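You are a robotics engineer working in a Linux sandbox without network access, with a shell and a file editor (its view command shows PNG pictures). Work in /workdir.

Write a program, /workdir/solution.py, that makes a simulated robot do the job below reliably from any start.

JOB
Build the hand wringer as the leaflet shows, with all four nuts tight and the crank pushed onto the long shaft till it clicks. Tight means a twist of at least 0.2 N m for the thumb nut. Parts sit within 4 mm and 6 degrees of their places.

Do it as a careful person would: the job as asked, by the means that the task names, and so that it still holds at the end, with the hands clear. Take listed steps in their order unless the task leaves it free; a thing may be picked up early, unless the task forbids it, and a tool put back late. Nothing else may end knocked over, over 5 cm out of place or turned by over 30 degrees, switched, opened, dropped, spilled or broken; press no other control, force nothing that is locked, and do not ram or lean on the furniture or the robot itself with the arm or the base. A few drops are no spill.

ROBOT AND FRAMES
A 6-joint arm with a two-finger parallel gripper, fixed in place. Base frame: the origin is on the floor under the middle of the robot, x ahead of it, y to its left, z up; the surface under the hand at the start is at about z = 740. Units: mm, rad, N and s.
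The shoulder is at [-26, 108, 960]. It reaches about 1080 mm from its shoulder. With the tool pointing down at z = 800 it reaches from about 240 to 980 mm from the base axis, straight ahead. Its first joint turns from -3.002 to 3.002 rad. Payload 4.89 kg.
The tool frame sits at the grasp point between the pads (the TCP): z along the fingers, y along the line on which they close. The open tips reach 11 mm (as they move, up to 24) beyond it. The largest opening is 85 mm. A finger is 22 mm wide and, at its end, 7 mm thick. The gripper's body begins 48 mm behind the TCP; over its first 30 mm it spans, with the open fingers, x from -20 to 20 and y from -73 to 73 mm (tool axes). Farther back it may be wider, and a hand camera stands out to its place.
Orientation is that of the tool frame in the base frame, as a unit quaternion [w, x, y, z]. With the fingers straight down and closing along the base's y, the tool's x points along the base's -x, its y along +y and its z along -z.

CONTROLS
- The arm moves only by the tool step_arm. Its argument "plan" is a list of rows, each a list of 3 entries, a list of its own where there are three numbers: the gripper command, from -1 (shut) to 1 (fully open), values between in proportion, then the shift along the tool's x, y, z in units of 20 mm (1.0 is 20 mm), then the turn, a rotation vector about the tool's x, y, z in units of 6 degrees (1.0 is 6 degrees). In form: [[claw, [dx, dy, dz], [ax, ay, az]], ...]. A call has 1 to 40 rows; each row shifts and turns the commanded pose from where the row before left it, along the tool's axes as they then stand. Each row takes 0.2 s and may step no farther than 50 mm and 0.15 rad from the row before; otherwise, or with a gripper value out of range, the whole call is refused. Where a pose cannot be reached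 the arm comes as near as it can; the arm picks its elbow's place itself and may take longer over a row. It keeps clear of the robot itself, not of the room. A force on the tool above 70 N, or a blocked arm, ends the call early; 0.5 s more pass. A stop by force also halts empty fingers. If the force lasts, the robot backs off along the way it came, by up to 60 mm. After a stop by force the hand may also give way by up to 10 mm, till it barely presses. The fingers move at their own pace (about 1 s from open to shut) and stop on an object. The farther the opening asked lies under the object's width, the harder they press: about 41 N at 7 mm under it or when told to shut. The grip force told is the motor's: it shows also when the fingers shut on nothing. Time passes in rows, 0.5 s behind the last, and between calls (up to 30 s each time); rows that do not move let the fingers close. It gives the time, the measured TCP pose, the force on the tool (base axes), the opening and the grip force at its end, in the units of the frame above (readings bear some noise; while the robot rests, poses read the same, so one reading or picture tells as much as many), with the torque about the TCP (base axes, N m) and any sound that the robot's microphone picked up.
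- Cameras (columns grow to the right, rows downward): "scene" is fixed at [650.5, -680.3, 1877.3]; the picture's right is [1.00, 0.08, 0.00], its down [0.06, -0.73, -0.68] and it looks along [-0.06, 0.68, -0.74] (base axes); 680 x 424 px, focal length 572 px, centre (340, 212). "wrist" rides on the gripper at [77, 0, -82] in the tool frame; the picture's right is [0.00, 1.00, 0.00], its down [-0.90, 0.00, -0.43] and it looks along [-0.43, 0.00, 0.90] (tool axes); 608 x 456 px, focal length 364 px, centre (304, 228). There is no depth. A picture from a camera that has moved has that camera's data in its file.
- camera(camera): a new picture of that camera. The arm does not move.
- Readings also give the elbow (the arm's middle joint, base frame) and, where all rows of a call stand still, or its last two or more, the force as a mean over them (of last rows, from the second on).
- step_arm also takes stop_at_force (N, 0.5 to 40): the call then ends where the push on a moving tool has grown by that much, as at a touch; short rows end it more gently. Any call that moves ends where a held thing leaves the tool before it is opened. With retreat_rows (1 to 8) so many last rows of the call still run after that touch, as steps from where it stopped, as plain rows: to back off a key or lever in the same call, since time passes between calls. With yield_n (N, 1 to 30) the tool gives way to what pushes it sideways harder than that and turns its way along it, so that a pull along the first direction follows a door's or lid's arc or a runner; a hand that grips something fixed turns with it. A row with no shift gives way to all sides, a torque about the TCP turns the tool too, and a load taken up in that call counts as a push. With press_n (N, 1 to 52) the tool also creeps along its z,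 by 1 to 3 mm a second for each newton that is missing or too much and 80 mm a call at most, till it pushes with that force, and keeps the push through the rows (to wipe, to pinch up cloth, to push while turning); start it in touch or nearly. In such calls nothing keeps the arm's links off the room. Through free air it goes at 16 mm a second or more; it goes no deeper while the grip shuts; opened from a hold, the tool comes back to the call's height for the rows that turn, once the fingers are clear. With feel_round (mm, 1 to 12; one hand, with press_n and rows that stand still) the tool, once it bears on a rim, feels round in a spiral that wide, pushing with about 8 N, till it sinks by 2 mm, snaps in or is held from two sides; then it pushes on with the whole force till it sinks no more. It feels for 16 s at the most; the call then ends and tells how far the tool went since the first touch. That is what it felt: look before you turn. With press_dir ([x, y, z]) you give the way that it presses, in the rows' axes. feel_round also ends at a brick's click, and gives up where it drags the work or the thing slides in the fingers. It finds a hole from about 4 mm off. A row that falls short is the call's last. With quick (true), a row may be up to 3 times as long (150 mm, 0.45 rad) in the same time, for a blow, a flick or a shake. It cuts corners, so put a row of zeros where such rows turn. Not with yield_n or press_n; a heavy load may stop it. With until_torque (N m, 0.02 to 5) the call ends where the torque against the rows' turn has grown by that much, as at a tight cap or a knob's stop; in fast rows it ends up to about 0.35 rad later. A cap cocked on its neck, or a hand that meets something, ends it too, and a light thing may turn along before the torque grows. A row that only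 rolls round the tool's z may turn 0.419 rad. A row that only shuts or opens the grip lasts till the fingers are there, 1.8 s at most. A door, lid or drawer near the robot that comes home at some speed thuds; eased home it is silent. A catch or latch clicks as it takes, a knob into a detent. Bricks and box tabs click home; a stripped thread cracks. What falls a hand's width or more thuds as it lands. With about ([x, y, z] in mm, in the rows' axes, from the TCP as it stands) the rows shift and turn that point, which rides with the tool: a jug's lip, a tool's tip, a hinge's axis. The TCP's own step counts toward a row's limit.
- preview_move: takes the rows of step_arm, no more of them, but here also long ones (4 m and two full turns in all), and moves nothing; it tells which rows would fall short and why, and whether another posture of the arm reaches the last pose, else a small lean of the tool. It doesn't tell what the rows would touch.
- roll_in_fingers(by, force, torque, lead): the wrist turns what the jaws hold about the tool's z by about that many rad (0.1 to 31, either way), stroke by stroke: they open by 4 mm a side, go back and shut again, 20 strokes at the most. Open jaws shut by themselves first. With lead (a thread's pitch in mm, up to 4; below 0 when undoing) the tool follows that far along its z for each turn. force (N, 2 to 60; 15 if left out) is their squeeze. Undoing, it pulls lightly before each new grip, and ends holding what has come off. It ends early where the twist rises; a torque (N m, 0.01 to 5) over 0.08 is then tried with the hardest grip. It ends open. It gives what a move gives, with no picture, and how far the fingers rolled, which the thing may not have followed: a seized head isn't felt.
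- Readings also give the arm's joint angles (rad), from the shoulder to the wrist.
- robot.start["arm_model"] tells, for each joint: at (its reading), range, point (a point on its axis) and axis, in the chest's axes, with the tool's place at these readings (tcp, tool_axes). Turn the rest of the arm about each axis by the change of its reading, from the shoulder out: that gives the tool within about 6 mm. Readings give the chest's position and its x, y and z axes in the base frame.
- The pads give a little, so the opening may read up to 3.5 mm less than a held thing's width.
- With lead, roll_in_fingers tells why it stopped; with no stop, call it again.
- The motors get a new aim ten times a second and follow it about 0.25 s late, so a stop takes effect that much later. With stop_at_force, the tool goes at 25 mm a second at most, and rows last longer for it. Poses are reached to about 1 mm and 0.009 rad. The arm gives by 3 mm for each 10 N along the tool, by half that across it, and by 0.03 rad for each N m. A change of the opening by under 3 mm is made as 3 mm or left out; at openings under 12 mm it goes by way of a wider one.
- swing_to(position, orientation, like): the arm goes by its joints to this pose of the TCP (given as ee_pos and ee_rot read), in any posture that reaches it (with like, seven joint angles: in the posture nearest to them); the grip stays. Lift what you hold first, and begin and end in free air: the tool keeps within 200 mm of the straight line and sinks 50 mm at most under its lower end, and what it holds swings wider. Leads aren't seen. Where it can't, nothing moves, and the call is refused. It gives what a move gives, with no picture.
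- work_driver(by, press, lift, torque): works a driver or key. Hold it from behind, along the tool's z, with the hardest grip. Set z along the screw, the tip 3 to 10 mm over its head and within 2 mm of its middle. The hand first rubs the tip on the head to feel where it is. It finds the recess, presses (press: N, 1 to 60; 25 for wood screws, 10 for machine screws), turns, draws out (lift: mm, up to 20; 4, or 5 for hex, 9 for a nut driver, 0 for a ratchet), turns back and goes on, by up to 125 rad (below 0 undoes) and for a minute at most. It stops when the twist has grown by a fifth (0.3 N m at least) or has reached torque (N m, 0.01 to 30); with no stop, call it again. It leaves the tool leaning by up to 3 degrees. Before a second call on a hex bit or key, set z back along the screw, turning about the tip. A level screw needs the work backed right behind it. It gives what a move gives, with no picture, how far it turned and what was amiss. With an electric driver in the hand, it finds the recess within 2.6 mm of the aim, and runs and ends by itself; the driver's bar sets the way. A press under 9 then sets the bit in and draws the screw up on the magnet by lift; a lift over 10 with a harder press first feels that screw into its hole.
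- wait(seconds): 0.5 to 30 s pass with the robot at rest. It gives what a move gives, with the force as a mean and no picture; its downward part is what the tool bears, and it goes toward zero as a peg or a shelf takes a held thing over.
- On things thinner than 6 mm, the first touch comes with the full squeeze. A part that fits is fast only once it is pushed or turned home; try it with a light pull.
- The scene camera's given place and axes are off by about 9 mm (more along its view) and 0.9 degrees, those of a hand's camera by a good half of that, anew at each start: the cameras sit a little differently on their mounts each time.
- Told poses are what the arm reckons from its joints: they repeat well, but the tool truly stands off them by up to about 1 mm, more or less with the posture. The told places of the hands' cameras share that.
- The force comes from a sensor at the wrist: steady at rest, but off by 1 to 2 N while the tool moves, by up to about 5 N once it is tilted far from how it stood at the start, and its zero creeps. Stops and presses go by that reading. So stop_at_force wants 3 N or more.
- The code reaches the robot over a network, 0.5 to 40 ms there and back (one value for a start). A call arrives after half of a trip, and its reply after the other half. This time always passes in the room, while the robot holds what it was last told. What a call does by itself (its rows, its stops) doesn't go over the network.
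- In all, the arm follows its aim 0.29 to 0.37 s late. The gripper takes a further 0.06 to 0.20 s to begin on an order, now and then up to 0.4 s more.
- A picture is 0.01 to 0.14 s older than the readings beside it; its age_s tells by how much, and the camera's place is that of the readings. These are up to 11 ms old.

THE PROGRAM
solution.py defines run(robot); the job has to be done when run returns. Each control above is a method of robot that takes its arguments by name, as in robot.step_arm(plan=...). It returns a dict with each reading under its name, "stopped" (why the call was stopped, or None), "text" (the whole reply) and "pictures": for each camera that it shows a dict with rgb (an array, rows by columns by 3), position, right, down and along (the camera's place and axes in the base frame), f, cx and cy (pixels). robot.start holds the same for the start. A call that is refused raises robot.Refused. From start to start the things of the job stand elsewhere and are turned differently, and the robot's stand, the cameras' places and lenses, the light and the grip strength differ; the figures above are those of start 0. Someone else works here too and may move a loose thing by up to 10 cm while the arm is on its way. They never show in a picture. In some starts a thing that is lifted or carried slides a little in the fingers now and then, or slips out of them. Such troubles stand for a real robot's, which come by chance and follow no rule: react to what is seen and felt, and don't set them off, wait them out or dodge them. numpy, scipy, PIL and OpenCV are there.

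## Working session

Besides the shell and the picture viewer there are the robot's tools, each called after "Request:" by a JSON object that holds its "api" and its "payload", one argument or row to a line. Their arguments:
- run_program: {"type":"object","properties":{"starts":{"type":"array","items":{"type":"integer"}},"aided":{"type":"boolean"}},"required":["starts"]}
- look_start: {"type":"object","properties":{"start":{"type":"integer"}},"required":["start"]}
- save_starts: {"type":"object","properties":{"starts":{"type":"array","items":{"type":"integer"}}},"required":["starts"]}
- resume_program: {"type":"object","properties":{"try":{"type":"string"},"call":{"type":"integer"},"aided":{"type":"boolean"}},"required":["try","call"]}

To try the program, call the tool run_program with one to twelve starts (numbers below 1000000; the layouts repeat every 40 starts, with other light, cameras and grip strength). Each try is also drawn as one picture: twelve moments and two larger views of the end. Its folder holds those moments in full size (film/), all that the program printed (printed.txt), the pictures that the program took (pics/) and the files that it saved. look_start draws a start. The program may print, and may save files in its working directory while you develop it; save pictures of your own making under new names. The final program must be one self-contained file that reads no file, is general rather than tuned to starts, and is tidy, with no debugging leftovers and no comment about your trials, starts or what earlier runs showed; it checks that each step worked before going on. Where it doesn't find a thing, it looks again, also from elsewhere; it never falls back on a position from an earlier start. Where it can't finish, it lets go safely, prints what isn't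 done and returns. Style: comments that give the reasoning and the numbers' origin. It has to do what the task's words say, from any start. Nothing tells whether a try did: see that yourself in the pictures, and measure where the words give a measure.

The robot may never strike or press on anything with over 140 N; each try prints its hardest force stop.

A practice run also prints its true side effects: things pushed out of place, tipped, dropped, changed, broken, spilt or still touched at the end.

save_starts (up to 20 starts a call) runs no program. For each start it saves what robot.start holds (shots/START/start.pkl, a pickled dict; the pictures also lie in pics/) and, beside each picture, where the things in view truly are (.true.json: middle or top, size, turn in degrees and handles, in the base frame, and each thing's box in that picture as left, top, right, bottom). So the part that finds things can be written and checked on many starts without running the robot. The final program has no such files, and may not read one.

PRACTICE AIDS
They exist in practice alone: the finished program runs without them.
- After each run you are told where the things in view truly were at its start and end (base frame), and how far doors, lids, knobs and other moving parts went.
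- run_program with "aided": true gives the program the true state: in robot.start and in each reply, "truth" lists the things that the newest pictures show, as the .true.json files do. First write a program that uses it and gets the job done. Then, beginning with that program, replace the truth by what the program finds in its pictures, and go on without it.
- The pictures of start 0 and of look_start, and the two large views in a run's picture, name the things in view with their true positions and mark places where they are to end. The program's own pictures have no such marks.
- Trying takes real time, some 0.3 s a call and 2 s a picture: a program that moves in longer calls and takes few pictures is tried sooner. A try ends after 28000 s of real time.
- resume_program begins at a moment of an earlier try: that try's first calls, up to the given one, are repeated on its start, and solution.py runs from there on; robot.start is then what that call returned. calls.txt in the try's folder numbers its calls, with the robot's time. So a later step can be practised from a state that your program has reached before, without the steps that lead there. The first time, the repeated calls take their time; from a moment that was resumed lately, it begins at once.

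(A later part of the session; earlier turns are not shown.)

```bash
cd /workdir && ls && wc -l src/* && cat build.sh && cat src/90_build.py
```

```text
__pycache__
build.sh
dev
layouts
pics
runs
shots
solution.py
src
src_022
src_023
src_026
src_028
src_035
start0
view
    29 src/00_head.py
   207 src/10_geometry.py
   191 src/20_parts.py
   216 src/30_arm.py
   194 src/40_vision.py
   249 src/45_finding.py
   192 src/50_plan.py
   291 src/60_bench.py
   180 src/70_holds.py
   170 src/80_choose.py
   136 src/85_handle.py
   376 src/90_build.py
     9 src/99_run.py
  2440 total
#!/bin/bash
cd /workdir; python - "$@" <<'PY'
import glob,sys
parts=[open(f).read().strip('\n') for f in sorted(glob.glob('src/*.py'))+sys.argv[1:]]
open('solution.py','w').write('\n\n\n'.join(parts)+'\n')
PY
python -m py_compile solution.py && wc -l solution.py
# --------------------------------------------------------------------------------------------
# Building
# --------------------------------------------------------------------------------------------

TIGHT = 0.35  # N m: well over the task's 0.2, and under the 0.5 at which the pads slip


class Slide:
    """The straight way of a held part onto its seat."""

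    def __init__(self, arm, seated, axis, part):
        """seated: the tool's pose at its end. part: the part as it will sit there."""
        self.arm, self.seated, self.axis, self.part = arm, seated, axis, part
        self.guided = False  # whether the fingers held the part all the way

    def at(self, height):
        return up(self.seated, height, self.axis)

    @property
    def height(self):
        return (self.arm.T[:3, 3] - self.seated[:3, 3]) @ self.axis

    def wiggle(self, radius):
        """Leans on what is in the way with some 6 N and circles, so that the part can slip in."""
        pressed, middle, poses = self.at(self.height - 2), self.part.middle, []
        circle = np.tile(ring((0, 0, 0), self.axis, radius, 8), (3, 1))
        for t, offset in zip(np.linspace(0, 1, len(circle)), circle):
            # The turn is out of step with the circle and moves the part's ends half as far.
            angle = 0.5 * radius / self.part.model.size * np.sin(4.2 * np.pi * t)
            growth = 0.4 + 0.6 * t
            poses.append(shift(middle + growth * offset) @ turn(self.axis * growth * angle)
                         @ shift(-middle) @ pressed)
        self.arm.follow(poses + [pressed] * 2)

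    def work_down(self, height, beyond=0.0):
        """Lowers the part gently to a height. Returns whether it got there."""
        for radius in (1.8, 2.4, 3.5, None):
            self.arm.line(self.at(height - beyond), step=1, stop_at_force=7)
            if self.height < height + 2:
                return True
            if radius:
                self.wiggle(radius)
        return False

    def lower(self, ledges, lowest):
        """Brings the part down, slowly wherever it may catch. Returns whether it got down."""
        for ledge in ledges + [lowest]:
            if self.height > ledge + 9:
                self.arm.line(self.at(ledge + (3 if ledge else 8)), step=5, stop_at_force=10)
            if not self.work_down(max(ledge - 4, lowest), 0 if ledge else 3):
                return False
        return True

    def settle(self):
        """The pan may have come down on a rib. So it is moved to and fro till it meets the ribs,
        which it does once it has dropped in: pushed by the loose fingers across the wall that
        they straddle, then drawn along that wall."""
        arm, loose, across = self.arm, self.arm.opening, self.seated[:3, 1]
        for direction, opening in ((across, loose), (np.cross(Z, across), 0)):
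            start, slack = arm.aim, max(opening - PAN_WALL, 0) / 2
            for way in (direction, -direction):
                arm.set_opening(opening)
                arm.line(shift(way * (slack + 7)) @ start, step=1.5, stop_at_force=5)
                reached = way @ (arm.T - start)[:3, 3]
                arm.line(shift(way * (reached - slack - PAN_PLAY)) @ start)
                arm.set_opening(loose)

    def click_home(self):
        """Works the crank onto its shaft and pushes, 10 N harder each time, till it clicks."""
        self.arm.heard = ""
        if not self.lower([BORE_DEPTH], BORE_DEPTH - 9):
            return False
        for _ in range(4):  # beyond 40 N the hub slides in the fingers
            self.arm.line(self.at(min(self.height, 0) - 18), step=1, stop_at_force=10)
            if "snap" in self.arm.heard or "click" in self.arm.heard:
                self.arm.line(self.at(self.height - 1.5))  # a last 5 N, so that it is fully home
                self.arm.line(self.at(self.height))
                return True
        return False


class Builder(Handler):
    tight = False  # whether all four nuts are

    # ---- putting a part in ----

    def marks_for(self, place, goal, tool):
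        """What the part goes onto, and the tool's poses from which the camera sees that."""
        F = self.frame.T
        if place.kind == "pan" or place.kind in ROLLERS:  # ribs and grooves take up a millimetre
            return [], []
        if place.kind == "crank":
            return [Thing("shaft end", F @ shift((SHAFT_END, 0, LEVEL["crank"])))], []
        if place.kind == "buffer":
            marks = [min((thing for thing in self.things if thing.kind == "upper block"),
                         key=lambda thing: gap(thing.T, goal)[0])]
            nearest = 0
        else:
            holes = carry(goal, [centre for centre, _, _ in self.held.model.holes])
            tips = [tip for tip in carry(F, grid((-STUD_X, STUD_X), (-STUD_Y, STUD_Y), [STUD_TOP]))
                    if np.linalg.norm((holes - tip)[:, :2], axis=1).min() < 3]
            along = carry(inv(tool), tips)[:, 0]
            nearest = along.max()
            marks = [Thing("stud tip", pose(F[:3, :3], tip))
                     for tip, x in zip(tips, along) if x > nearest - 5]
        # The tool stands aside along its x, which brings the nearest stud or pin out of the part's shade.
        wanted = {"top bar": 50, "buffer": 30, "nut": 35}.get(place.kind, 58)
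        return marks, [tool @ shift(offset) for offset in (X * (nearest - wanted), Y * 24, -Y * 24)]

    def sight(self, place, goal):
        """Looks at the held part and its place in one picture, so that the arm's and the camera's
        errors cancel. Returns the way in."""
        axis = self.axis_of(place)
        tool = up(goal @ inv(self.in_hand), place.above, axis)
        marks, stands = self.marks_for(place, goal, tool)
        room = self.room().using(self.arm.width, self.held.model, self.in_hand)
        self.go(next((T for T in stands if room.is_clear(T, 6)), tool))
        view = self.picture()
        self.measure(view)
        hiding = [self.held] + ([self.frame] if place.kind == "buffer" else [])
        freedom = (2, 2, 2 * (place.kind == "crank"), 0, 0, 0)  # the roller has play along its axis
        fits = [(mark, *fit(mark.model, mark.T, [view], hiding, 2.0, freedom)) for mark in marks]
        offsets = [T[:3, 3] - mark.T[:3, 3] for mark, T, score in fits if score > 0.45]
        offset = np.mean(offsets, 0) if offsets else np.zeros(3)
        seated = shift(offset) @ goal @ inv(self.in_hand)
        if not self.can_put(self.room().using(self.hold.width + 8), place, seated, leeway=3.5):
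            raise Trouble(f"the {place.kind} has shifted too far in the fingers")
        return Slide(self.arm, seated, axis, Thing(place.kind, goal))

    def put_on(self, place, goal):
        """Brings the held part onto its seat, lets go and draws back. Returns the way it went."""
        arm = self.arm
        slide = Slide(arm, goal @ inv(self.in_hand), self.axis_of(place), Thing(place.kind, goal))
        try:
            for _ in range(3):
                slide = self.sight(place, goal)
                self.go(slide.at(place.above))
                if (slide.click_home() if place.kind == "crank"
                        else slide.lower(place.ledges, self.lowest(place, slide.seated))):
                    break
                arm.line(slide.at(place.above), step=5)
            else:
                raise Trouble(f"the {place.name} does not go on")
        except Slip:  # over its place it may well have dropped in; the check will tell
            if place.kind == "crank" or np.linalg.norm((arm.T - slide.seated)[:2, 3]) > 45:
                raise
        self.held.T = self.frame.T @ place.T if place.kind == "crank" else goal  # a crank swings
        slide.guided = arm.grasp is not None
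        self.let_go()
        if slide.guided and place.kind == "pan":
            slide.settle()
        below = up(arm.aim, -min(slide.height, place.above), slide.axis)
        arm.line(self.way_out(place, below), step=12)
        return slide

    def is_seated(self, place, thing, goal, guided):
        """Finds a part that was put in, on its seat or stuck on the way there."""
        seat, views = up(goal, THREAD * (place.kind == "nut")), [self.picture()]
        for heading in (50, -50, None):
            heights = [0] if heading else np.arange(0, place.above - 10, 5)
            T, score = best_of(fit(thing.model, up(seat, height), views, self.others(thing), 2.0,
                                   (2, 2, 5, 0.03, 0.03, 0.03)) for height in heights)
            raised = (carry(T, thing.model.corners) - carry(seat, thing.model.corners))[:, 2]
            on_rib = place.kind == "pan" and max(raised.max(), np.ptp(raised)) > RIB_HEIGHT / 2
            # The task allows 4 mm and 6 degrees, and the frame is located to about 1 mm.
            if score > SURE and np.all(np.less(gap(seat, T), (3, rad(4)))) and not on_rib:
                thing.T = goal
                return True
            if heading:
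                views += self.look_at(seat[:3, 3], yaw_of(self.frame.T) + rad(90 + heading), 300)
        # An empty place scores up to 0.56, which will do only for a part that was felt to go in.
        if score < (FOUND - 0.1 if guided and place.kind != "nut" else SURE):
            self.strike_off(thing)
            raise Trouble(f"the {place.name} is not at its place")
        thing.T = T
        return False

    def take_back(self, place, thing, slide):
        """Grips a part that has stuck and lifts it off again, if the fingers get at it."""
        arm, offset = self.arm, twist(slide.part.T, thing.T)[:3]
        offset[2] = max(offset[2], self.lowest(place, slide.seated))
        above = shift(offset * (1, 1, 0)) @ slide.at(place.above)
        arm.opening = self.hold.width + 10
        self.go(above)
        if arm.line(shift(offset) @ slide.seated, step=3, stop_at_force=8):
            self.shut_on(thing, self.hold)
        arm.line(above, step=5)

    def fill(self, place):
        """Fetches a part and puts it in its place, anew if it does not come down on its seat."""
        goal = self.fetch(place)
        thing = self.held
        for attempt in range(3):
            if self.held:
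                slide = self.put_on(place, goal)
            # The crank has clicked; it is looked at when it has swung out.
            place.done = place.kind == "crank" or self.is_seated(place, thing, goal, slide.guided)
            if place.done or attempt == 2:  # then the parts that follow may still press it down
                break
            self.take_back(place, thing, slide)
        thing.loose, place.thing = False, thing
        if place.kind == "pan":
            thing.model = MODELS["open pan"]

    # ---- the nuts ----

    def stroke_for(self, place):
        """(the angle, the nut's pose at its start, the hold) of the longest stroke on a nut.

        The hand turns about the stud, so it may lean as the reach demands; roll_in_fingers could
        only turn about the tool's own axis.
        """
        room, seat = self.room(place.thing).using(36), self.frame.T @ place.T
        step, best = rad(5), (0, None, None)
        for lean in LEANS[abs(LEANS) < rad(31)]:
            hold = Hold(Z * 11, Y, 24.0, lean, spare=12)
            free = [all(room.is_clear(up(seat @ turn(-Z * i * step) @ hold.T, h), 1.5) for h in (0, 30))
                    for i in range(72)]
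            for first in range(72):  # 285 degrees at most, which the wrist can turn without unwinding
                count = next((i for i in range(58) if not free[(first + i) % 72]), 58) - 1
                if count * step > best[0]:
                    best = count * step, seat @ turn(-Z * first * step), hold
            if best[0] > rad(90):
                break
        if best[0] < rad(20):
            raise Trouble(f"the {place.name} cannot be turned")
        return best

    def screw(self, place, angle, firmly):
        """Turns a nut on by an angle, stroke by stroke. Returns the angle after which it was
        tight, or None."""
        arm, start = self.arm, place.turned
        span, seat, hold = self.stroke_for(place)
        if firmly and place.flats is not None:
            # The pads find a flat every 45 degrees. Begun on one, the hand's turn is the nut's.
            skip = (yaw_of(seat @ hold.T) - place.flats) % rad(45)
            if span - skip > rad(30):
                span, seat = span - skip, seat @ turn(-Z * skip)
        # A pure roll may be three times as fast as other rows. But the stop by torque comes late
        # in fast rows, and counts from the call's start; so a firm stroke is slow, and one call long.
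        fast = 0.13 if hold.lean else 0.39
        step = 0.05 if firmly else fast
        strokes = int(np.ceil(angle / min(span, (Arm.MAX_ROWS - 4) * step)))

        def way(first, last, step):  # the buffers give by about a millimetre
            height = max(THREAD - PITCH * place.turned / (2 * np.pi), -1)
            return [up(seat @ turn(-Z * yaw) @ hold.T, height)
                    for yaw in np.r_[spaced([first], [last], step)[:, 0], last]]

        arm.opening, grip = hold.opening, way(0, 0, step)[0]
        self.go(up(grip, 25))
        if not arm.line(grip, step=4, stop_at_force=8):
            arm.line(up(grip, 25))
            raise Trouble(f"the fingers do not get onto the {place.name}")
        for stroke in range(strokes):
            if stroke:
                arm.follow(way(angle / strokes, 0, fast))
            idle = arm.torque[2]
            arm.set_opening(0 if firmly else hold.width - 3)
            # Pads that shut beside a flat already twist the nut, one way or the other.
            before, twisted = arm.T, arm.torque[2] - idle
            arm.follow(way(0, angle / strokes, step), until_torque=max(TIGHT - twisted, 0.15))
            turned = -rotvec(arm.T @ inv(before))[2]
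            place.turned += turned if turned > -0.2 else turned + 2 * np.pi
            # Weak pads may slip before the stop; the twist that they keep up then counts.
            tight = "torque" in (arm.stopped or "") or arm.torque[2] - idle > TIGHT - 0.05
            place.flats = yaw_of(arm.T) + rad(7) * tight  # less the pads' give
            gripped = abs(arm.width - hold.width) < 3 and arm.squeeze > 5
            arm.set_opening(hold.opening)
            if tight or not gripped:
                break
        arm.line(up(arm.aim, 30))
        if not gripped:
            raise Trouble(f"the {place.name} is not felt between the fingers")
        return place.turned - start if tight else None

    def tighten(self, nuts):
        """Goes round crosswise, a good quarter turn at a time, until no nut gives any more: each
        one that is tightened presses the buffer together and so eases its neighbour."""
        firm_rounds = 0
        for _ in range(16):
            angles = [self.persist(self.screw, place, 1.75, True) for place in nuts]
            firm_rounds = 0 if None in angles else firm_rounds + 1
            self.tight = firm_rounds > 0
            if firm_rounds > 4 or (firm_rounds > 1 and max(angles) < rad(22)):
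                return

    # ---- the crank ----

    def find_crank(self, place):
        """Looks at the crank on its shaft; returns its angle from hanging straight down."""
        F, crank, views = self.frame.T, place.thing, []
        seat = F @ place.T
        for heading in (160, 110, 210):
            views += self.look_at(carry(seat, X * 30), yaw_of(F) + rad(heading), 300)
            T, score = best_of(fit(crank.model, seat @ turn(X * angle), views, self.others(crank), 4.0,
                                   (3, 2, 2, 0.2, 0.02, 0.02)) for angle in rad(np.arange(0, 360, 12)))
            if score > FOUND and gap(seat, T)[0] < 5:
                crank.T, angle = T, rotvec(inv(seat) @ T)[0]
                place.done = abs(angle) < rad(5)
                return angle
        place.done = False
        raise Trouble("the crank is not seen on its shaft")

    def hang_crank(self, place):
        """The leaflet shows the crank hanging down, but friction stops its swing some degrees
        short. The half-open fingers lead its handle the rest of the way."""
        arm, angle = self.arm, self.find_crank(place)
        if abs(angle) < rad(3):
            return
        room = self.room(place.thing).using(45)
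        handle = [carry(self.frame.T @ place.T @ turn(X * a), (HUB_LENGTH + 40, 0, -CRANK_THROW))
                  for a in spaced([angle], [0], 0.06)[:, 0]]
        for lean, side in itertools.product(LEANS[:7], (-1, 1)):
            hold = pose(self.frame.T[:3, :3], (0, 0, 0)) @ Hold(np.zeros(3), side * Y, 21, lean, -20).T
            way = [shift(point) @ hold for point in handle]
            if all(room.is_clear(T, 2) for T in way + [back(way[0], 50), back(way[-1], 50)]):
                arm.opening = 45
                self.go(back(way[0], 50))
                if arm.line(way[0], step=5, stop_at_force=6):
                    arm.set_opening(26)
                    arm.follow(way + way[-1:] * 2, stop_at_force=10)
                    arm.set_opening(21.5)
                    arm.set_opening(45)
                arm.line(back(arm.aim, 50))
                if abs(self.find_crank(place)) > rad(4):
                    raise Trouble("the crank does not hang straight down")
                return

    # ---- the whole job ----

    def persist(self, step, *arguments):
        """Does a step; after trouble it frees the hand and tries again. A slip comes by chance
        and says little about the next attempt, so it counts half."""
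        patience = 10
        while True:
            try:
                self.free_hand()
                return step(*arguments)
            except Trouble as trouble:
                patience -= 1 if isinstance(trouble, Slip) else 2
                if patience <= 0:
                    raise
                print(f"Trying again, since {trouble}.")

    def run_down(self, place):
        """Spins a nut down till it is a quarter turn short of the bar."""
        angle = 2 * np.pi * (THREAD / PITCH - 0.25)
        self.screw(place, max(angle - place.turned, 0.1), firmly=False)

    def build(self):
        self.persist(self.survey)
        nuts = [place for place in self.places if place.kind == "nut"]
        for place in self.places:
            self.persist(self.fill, place)
            if place in nuts:
                self.persist(self.run_down, place)
            if place is nuts[-1]:
                self.tighten(nuts)
        self.persist(self.hang_crank, self.places[-1])

    def withdraw(self):
        """Lets go of what is held, on the table or else on what lies below, and takes the hand up."""
        arm = self.arm
        with contextlib.suppress(Trouble):
            self.free_hand()
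        with contextlib.suppress(Trouble):
            if self.held:
                arm.line(up(arm.aim, self.table - arm.aim[2, 3]), step=3, stop_at_force=5)
                self.let_go()
                arm.line(back(arm.aim, 45))
            self.go(self.room().raised(arm.aim, self.table + STUD_TOP + 100))

    def undone(self):
        return ([f"the {place.name} is not in its place" for place in self.places if not place.done]
                + ["the nuts are not tight"] * (not self.tight))
```

```bash
cd /workdir && cat src/00_head.py src/10_geometry.py src/20_parts.py
```

```text
"""Builds the hand wringer in the order of its leaflet.

The hand camera surveys the table and calibrates its own mount on the holes of the parts. Every
part is found by fitting a model of it to the pictures, looked at again just before it is taken,
measured in the fingers, put in its place with guarded moves and checked there. A model of the
arm and of all things on the table keeps every move clear.

Units are mm, rad and N. A pose is a 4 x 4 matrix, in the base frame unless said otherwise.
"""
import contextlib
import copy
import itertools
from functools import cached_property, lru_cache

import cv2
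import numpy as np
from scipy.optimize import least_squares
from scipy.spatial import ConvexHull, Delaunay, cKDTree
from scipy.spatial.transform import Rotation

TABLE_Z = 740.0  # as the task gives it; the calibration refines it


class Trouble(Exception):
    """A step did not go as planned. The caller may look again and retry."""


class Slip(Trouble):
    """The held part has left the fingers."""
# --------------------------------------------------------------------------------------------
# Geometry
# --------------------------------------------------------------------------------------------

X, Y, Z = np.eye(3)
rad = np.radians


def unit(v):
    return v / np.maximum(np.linalg.norm(v, axis=-1, keepdims=True), 1e-12)


def pose(rotation, position):
    T = np.eye(4)
    T[:3, :3], T[:3, 3] = rotation, position
    return T


def shift(offset):
    return pose(np.eye(3), offset)


def turn(rotation_vector):
    return pose(cv2.Rodrigues(np.array(rotation_vector, float))[0], (0, 0, 0))


def flat(x, y, z, yaw):
    return shift((x, y, z)) @ turn(Z * yaw)


def inv(T):
    return pose(T[:3, :3].T, -T[:3, :3].T @ T[:3, 3])


def carry(T, points):
    return np.asarray(points, float) @ T[:3, :3].T + T[:3, 3]


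def up(T, height, axis=Z):
    return shift(axis * height) @ T


def back(T, distance):
    return T @ shift(-Z * distance)


def rotvec(T):
    """The rotation vector of a pose."""
    sine = np.array([T[2, 1] - T[1, 2], T[0, 2] - T[2, 0], T[1, 0] - T[0, 1]]) / 2
    angle = np.arctan2(np.linalg.norm(sine), (np.trace(T[:3, :3]) - 1) / 2)
    if angle > 3:  # near a half turn the sine tells nothing of the axis
        return Rotation.from_matrix(T[:3, :3]).as_rotvec()
    return sine / np.sinc(angle / np.pi)


def yaw_of(T):
    return np.arctan2(T[1, 0], T[0, 0])


def gap(A, B):
    """Distance and angle between two poses."""
    return np.linalg.norm(A[:3, 3] - B[:3, 3]), np.linalg.norm(rotvec(inv(A) @ B))


def twist(A, B):
    """The shift and the turn from A to B, in base axes."""
    return np.r_[B[:3, 3] - A[:3, 3], rotvec(B @ inv(A))]


def blend(A, B, t):
    rotation = A @ turn(rotvec(inv(A) @ B) * t)
    return pose(rotation[:3, :3], A[:3, 3] + t * (B[:3, 3] - A[:3, 3]))


def grid(*axes):
    """All combinations of the values, one to a row."""
    return np.stack(np.meshgrid(*axes, indexing="ij"), -1).reshape(-1, len(axes)).astype(float)


def spaced(a, b, spacing):
    """Points from a to b, both included, no farther apart than spacing."""
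    a, b = np.asarray(a, float), np.asarray(b, float)
    return np.linspace(a, b, max(2, int(np.ceil(np.linalg.norm(b - a) / spacing)) + 1))


def ring(centre, axis, radius, count=24):
    u = unit(np.cross(axis, X if abs(axis[0]) < 0.9 else Y))
    angles = np.linspace(0, 2 * np.pi, count, endpoint=False)[:, None]
    return np.asarray(centre) + radius * (np.cos(angles) * u + np.sin(angles) * np.cross(axis, u))


class Solid:
    """The convex hull of some points, in one paint."""

    def __init__(self, points, paint):
        self.points, self.paint = np.asarray(points, float), paint
        self.hull = ConvexHull(self.points)
        _, first, self.face_of = np.unique(np.round(self.hull.equations, 4) + 0.0, axis=0,
                                           return_index=True, return_inverse=True)
        self.planes = self.hull.equations[first]
        self.centre = self.points.mean(0)
        self.radius = np.linalg.norm(self.points - self.centre, axis=1).max()

    def edges(self):
        """Yields both ends of each edge and the normals of the two faces that meet in it."""
        faces = self.face_of.ravel()
        for i, (corners, neighbours) in enumerate(zip(self.hull.simplices, self.hull.neighbors)):
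            for k, j in enumerate(neighbours):
                if j > i and faces[i] != faces[j]:
                    a, b = self.points[np.delete(corners, k)]
                    yield a, b, self.planes[faces[i], :3], self.planes[faces[j], :3]

    def skin(self, spacing):
        """Points that cover the surface, with their normals."""
        found = []
        for corners, plane in zip(self.points[self.hull.simplices], self.hull.equations):
            opposite = np.linalg.norm(np.roll(corners, 1, 0) - np.roll(corners, 2, 0), axis=1)
            apex, b, c = np.roll(corners, -opposite.argmin(), 0)
            rows = int(opposite.max() / (0.7 * spacing)) + 2
            for t in np.linspace(0, 1, rows):
                row = spaced(apex + t * (b - apex), apex + t * (c - apex), 0.7 * spacing)
                found.append(np.c_[row, np.tile(plane[:3], (len(row), 1))])
        found = np.vstack(found)
        cells = np.c_[np.floor(found[:, :3] / spacing + 0.37), np.round(found[:, 3:])]
        found = found[np.unique(cells, axis=0, return_index=True)[1]]
        return found[:, :3], found[:, 3:]

    def depth(self, points):
        """How far inside the points lie (below 0: outside)."""
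        return -(points @ self.planes[:, :3].T + self.planes[:, 3]).max(1)

    def hides(self, points, eye):
        """Which of the points the solid hides from the eye. Its own skin (0.3 mm) does not."""
        hidden = np.zeros(len(points), bool)
        sight = eye - points
        aside = np.linalg.norm(np.cross(self.centre - points, unit(sight)), axis=1)
        near = aside < self.radius
        outside = points[near] @ self.planes[:, :3].T + self.planes[:, 3] + 0.3
        rate = sight[near] @ self.planes[:, :3].T + 1e-9
        crossing = -outside / rate
        enter = np.where(rate < 0, crossing, 0).max(1, initial=0)
        hidden[near] = enter < np.where(rate > 0, crossing, 1).min(1, initial=1)
        return hidden


def box(xs, ys, zs, paint):
    return Solid(grid(xs, ys, zs), paint)


def lathe(origin, axis, profile, paint):
    """A turned solid; the profile lists (distance along the axis, radius)."""
    return Solid(np.vstack([ring(np.add(origin, axis * t), axis, r) for t, r in profile]), paint)


class Model:
    """A thing's shape: convex solids, the mouths of its holes (centre, axis, radius), and the
    edges of grooves in its top (end, end)."""

    def __init__(self, solids, holes=(), grooves=()):
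        self.solids, self.grooves = solids, grooves
        self.holes = [(np.array(centre, float), axis, radius) for centre, axis, radius in holes]
        self.corners = np.vstack([solid.points for solid in solids])
        self.middle = (self.corners.min(0) + self.corners.max(0)) / 2
        self.size = np.linalg.norm(self.corners - self.middle, axis=1).max()

    def outermost(self, points):
        return ~np.any([solid.depth(points) > 0.2 for solid in self.solids], axis=0)

    @cached_property
    def skin(self):
        """Surface points about 3 mm apart, their normals and their paints."""
        skins = [solid.skin(3.0) for solid in self.solids]
        points, normals = (np.vstack(column) for column in zip(*skins))
        paints = np.concatenate([[s.paint] * len(p) for s, (p, _) in zip(self.solids, skins)])
        keep = self.outermost(points + 0.5 * normals)
        return points[keep], normals[keep], paints[keep]

    @cached_property
    def edges(self):
        """Samples along all edges: place, direction, both face normals, weight, paint."""
        spacing = np.clip(self.size / 25, 1.5, 4.0)
        rows, paints = [], []

        def add(a, b, first, second, weight, paint):
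            length = np.linalg.norm(b - a)
            count = max(1, round(length / spacing))
            for t in (np.arange(count) + 0.5) / count:
                rows.append(np.r_[a + t * (b - a), (b - a) / length, first, second,
                                  weight * length / count / spacing])
                paints.append(paint)

        for solid in self.solids:
            for edge in solid.edges():
                add(*edge, 1.0, solid.paint)
        for centre, axis, radius in self.holes:  # the clearest edges there are, so they count more
            mouth = ring(centre, axis, radius)
            for a, b in zip(mouth, np.roll(mouth, 1, 0)):
                if any(solid.depth(np.array([a, b])).min() > -0.2 for solid in self.solids):
                    add(a, b, axis, unit(centre - (a + b) / 2), 2.0, "hole")
        for a, b in self.grooves:
            add(a, b, Z, Z, 2.0, "hole")
        rows = np.array(rows)
        keep = self.outermost(rows[:, :3] + 0.4 * unit(rows[:, 6:9] + rows[:, 9:12]))
        return (*np.hsplit(rows[keep, :12], 4), rows[keep, 12], np.array(paints)[keep])

    def hides(self, points, eye):
        return np.any([solid.hides(points, eye) for solid in self.solids], axis=0)
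# --------------------------------------------------------------------------------------------
# The kit. All sizes are measured on the parts, by triangulation with the hand camera.
# The frame's own axes: x along it to the right (the crank's side in the leaflet), y to the back,
# z up from the table. Parts have their origin under their middle; rollers and crank on their axis.
# --------------------------------------------------------------------------------------------

STUD_X, STUD_Y, STUD_TOP = 120.0, 26.0, 208.0
SHOULDER = 187.0  # here the stud's thinner thread ends; a hole that is 0.5 mm off catches on it
PLATE_TOP, PEDESTAL_TOP = 8.0, 75.0
RIB_HEIGHT, PAN_PLAY = 6.0, 2.0  # ribs on the frame's plate fence the pan in, this closely
HEIGHT = {"lower block": 18.0, "middle block": 44.0, "upper block": 18.0, "buffer": 20.0,
          "top bar": 12.0, "nut": 16.0, "pan": 26.0}
BLOCKS = ("lower block", "middle block", "upper block")
ROLLERS = ("drive roller", "pressure roller")
PAN_WALL = 3.0  # with the bead on its rim
BORE = 5.6  # the radius of the blocks' half bores
PIN_HEIGHT = 11.0  # the upper block's pin, which takes the buffer
SHAFT_END = 162.0  # the long shaft's end, from the middle of the drive roller
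CRANK_THROW, HUB_LENGTH, CRANK_PLATE = 66.0, 27.0, 6.5
BORE_DEPTH = 20.5  # the crank goes this far onto the shaft
PITCH, THREAD = 1.25, 7.0  # M8; a nut slides down till it is this far over the bar

# The stack on each pedestal. A roller's axis lies in the joint between two blocks.
LEVEL = {"pan": PLATE_TOP, "lower block": PEDESTAL_TOP}
LEVEL["drive roller"] = LEVEL["middle block"] = PEDESTAL_TOP + HEIGHT["lower block"]
LEVEL["pressure roller"] = LEVEL["upper block"] = LEVEL["middle block"] + HEIGHT["middle block"]
LEVEL["buffer"] = LEVEL["upper block"] + HEIGHT["upper block"]
LEVEL["top bar"] = LEVEL["buffer"] + HEIGHT["buffer"]
LEVEL["nut"] = LEVEL["top bar"] + HEIGHT["top bar"]
LEVEL["crank"] = LEVEL["drive roller"] - 1  # the 10 mm shaft lies at the bottom of a 12 mm bore

# The leaflet is a 420 x 305 mm card that leans back; its 4 x 3 panels are framed in black.
LEAFLET_UP = np.array([0, np.sin(rad(29.5)), np.cos(rad(29.5))])
PANEL_COLUMNS, PANEL_ROWS = np.linspace(-201, 201, 5), np.linspace(8, 272, 4)


def frame_model():
    solids = [box((-148.5, 148.5), (-69, 69), (0, PLATE_TOP), "green")]
    for side in (-1, 1):
        xs = (side * 108.5, side * 131.5)
        solids.append(Solid(np.vstack([grid(xs, (-61.5, 61.5), [PLATE_TOP]),
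                                       grid(xs, (-40, 40), [PEDESTAL_TOP])]), "green"))
        solids += [lathe((side * STUD_X, y, 0), Z, [(PEDESTAL_TOP, 4), (STUD_TOP - 1, 4),
                                                    (STUD_TOP, 3)], "steel")
                   for y in (-STUD_Y, STUD_Y)]
        ribs = (PLATE_TOP, PLATE_TOP + RIB_HEIGHT)
        solids.append(box((side * 82, side * 85.5), (-30, 30), ribs, "green"))
        solids += [box((side * 40, side * 74.5), (s * 52, s * 55.5), ribs, "green") for s in (-1, 1)]
    return Model(solids)


def block_model(kind, paint):
    top = HEIGHT[kind]
    solids = [box((-36, 36), (-10, 10), (0, top), paint)]
    if kind == "upper block":
        solids.append(lathe((0, 0, top), Z, [(0, 3.5), (PIN_HEIGHT - 1.5, 3.5), (PIN_HEIGHT, 2.2)],
                            "steel"))
    holes = [((x, 0, z), axis, 4.5) for x in (-STUD_Y, STUD_Y) for z, axis in ((top, Z), (0, -Z))]
    if kind == "lower block":  # only its half bore tells which way up it belongs
        return Model(solids, holes + [((0, s * 10, top), s * Y, BORE) for s in (-1, 1)],
                     [grid([s * BORE], (-10, 10), [top]) for s in (-1, 1)])
    return Model(solids, holes)


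def roller_model(paint, right_end):
    origin = (0, 0, 0)
    return Model([lathe(origin, X, [(-86, 20), (-84, 22), (84, 22), (86, 20)], paint),
                  lathe(origin, X, [(-109, 5.5), (-106, 9), (106, 9), (109, 5.5)], "steel"),
                  lathe(origin, X, [(-135, 4), (-134, 5), (right_end - 1, 5), (right_end, 4)], "steel")])


def bar_model():
    zs = (0, HEIGHT["top bar"])
    return Model([box((-109, 109), (-15.3, 15.3), zs, "green")]
                 + [box((s * 108, s * 132), (-36, 36), zs, "green") for s in (-1, 1)],
                 [((x, y, zs[1]), Z, 4.5) for x in (-STUD_X, STUD_X) for y in (-STUD_Y, STUD_Y)])


def pan_model():
    """160 x 100 mm over a 2.5 mm bead that runs round the rim; the tub counts as filled."""
    def outline(radius, z):
        return [(x + radius * np.cos(a), y + radius * np.sin(a), z)
                for i, (x, y) in enumerate(((72, 42), (-72, 42), (-72, -42), (72, -42)))
                for a in rad(90 * i + np.array([0, 45, 90]))]

    rim = np.array(outline(6.5, 24.5))
    beads = [Solid(np.vstack([ring(end, unit(b - a), 1.25, 12) for end in (a, b)]), "line")
             for a, b in zip(rim, np.roll(rim, 1, 0))]
    return Model([Solid(outline(5, 0) + outline(6.5, 2) + outline(6.5, 24.5), "steel")] + beads)


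def open_pan_model():
    """The pan as a floor and four walls, for when other parts may have fallen into it."""
    zs = (0, HEIGHT["pan"])
    return Model([box((-78, 78), (-48, 48), (0, 1), "steel")]
                 + [box((s * 77.5, s * 80), (-48, 48), zs, "steel") for s in (-1, 1)]
                 + [box((-78, 78), (s * 47.5, s * 50), zs, "steel") for s in (-1, 1)])


def crank_model():
    """As it hangs on the shaft: the bore's mouth at the origin, the hub along x, the arm down."""
    back, handle = HUB_LENGTH, (HUB_LENGTH, 0, -CRANK_THROW)
    return Model([lathe((0, 0, 0), X, [(0, 10.8), (back, 10.8)], "green"),
                  box((back - CRANK_PLATE, back), (-7, 7), (0, -CRANK_THROW - 8.5), "green"),
                  lathe(handle, X, [(0, 7.5), (5, 10.6), (53.5, 10.6), (58.5, 7.5)], "red")],
                 [((0, 0, 0), -X, 5.2)])


def leaflet_model():
    """The card and the fold behind it; the origin is the middle of its lower edge."""
    top = 305 * LEAFLET_UP
    return Model([Solid([(x, y, z) for x in (-210, 210)
                         for y, z in ((0, 0), (top[1], top[2]), (top[1] + 20, 0))], "card")])


MODELS = {
    "frame": frame_model(),
    "stud tip": Model([lathe((0, 0, 0), Z, [(-30, 4), (-1, 4), (0, 3)], "steel")]),
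    "shaft end": Model([lathe((0, 0, 0), X, [(-28, 5), (-1, 5), (0, 4)], "steel")]),
    "leaflet": leaflet_model(),
    "cradle": Model([box((-57, 57), (-42, 42), (0, 6), "wood")]  # the half under one roller
                    + [box((s * 38, s * 54), (-28, 28), (6, 15), "wood") for s in (-1, 1)]),
    "pan": pan_model(),
    "open pan": open_pan_model(),
    "lower block": block_model("lower block", "tan"),
    "middle block": block_model("middle block", "white"),
    "upper block": block_model("upper block", "brown"),
    "drive roller": roller_model("cream", SHAFT_END),
    "pressure roller": roller_model("grey", 135),
    "buffer": Model([lathe((0, 0, 0), Z, [(0, 10.7), (20, 10.7)], "red")],
                    [((0, 0, 20), Z, 4.3), ((0, 0, 0), -Z, 4.3)]),
    "top bar": bar_model(),
    "nut": Model([lathe((0, 0, 0), Z, [(5, 12.7), (16, 12.7)], "brass"),
                  lathe((0, 0, 0), Z, [(0, 8.5), (5, 8.5)], "brass")],
                 [((0, 0, 16), Z, 3.9), ((0, 0, 0), -Z, 3.9)]),
    "crank": crank_model(),
}
KIT = {"pan": 1, "lower block": 2, "drive roller": 1, "middle block": 2, "pressure roller": 1,
       "upper block": 2, "buffer": 2, "top bar": 1, "nut": 4, "crank": 1}

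# The turns about their x in which the small parts can stay after a fall. At 50 degrees a nut rests
# on the rims of its collar and its head.
TUMBLES = {**dict.fromkeys(("middle block", "upper block", "buffer"), rad([90])),
           "lower block": rad([90, 180]), "nut": rad([50, 90, 180])}


def lying(kind, tilt):
    """The pose of a part on a level at z = 0, turned about its x."""
    return up(turn(X * tilt), -carry(turn(X * tilt), MODELS[kind].corners)[:, 2].min())


def rests(kind, fallen):
    """The ways a part may lie. As laid out, the rollers are in a cradle and the crank on a side."""
    if kind == "crank":
        return [lying(kind, np.pi / 2), lying(kind, -np.pi / 2)]
    if kind in ROLLERS:
        return [shift(Z * 28)] + [lying(kind, 0)] * fallen
    return [np.eye(4)] + [lying(kind, tilt) for tilt in TUMBLES.get(kind, []) if fallen]


def levelled(kind, T):
    """A part's pose, turned by the least that lets it rest on a level."""
    top = max((T[:3, :3] @ rest[2, :3] for rest in rests(kind, True)), key=lambda top: top[2])
    return turn(unit(np.cross(top, Z)) * np.arccos(min(top[2], 1))) @ T


class Thing:
    """One thing on the table, in the fingers or in the wringer."""

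    def __init__(self, kind, T):
        self.kind, self.model, self.T = kind, MODELS[kind], T
        self.loose = kind in KIT
        self.laid = False  # whether the hand has put it on a free spot

    @property
    def middle(self):
        return carry(self.T, self.model.middle)

    @property
    def tumbled(self):
        return self.kind in TUMBLES and self.T[2, 2] < np.cos(rad(30))

    def overlaps(self, other):
        """Whether the two would have to be more than 2 mm inside each other."""
        if np.linalg.norm(self.middle - other.middle) > self.model.size + other.model.size:
            return False
        for a, b in ((self, other), (other, self)):
            points = carry(inv(b.T) @ a.T, np.vstack([a.model.skin[0][::3], a.model.middle]))
            if any(np.any(solid.depth(points) > 2) for solid in b.model.solids):
                return True
        return self.kind == other.kind and np.linalg.norm(self.middle - other.middle) < 15
```

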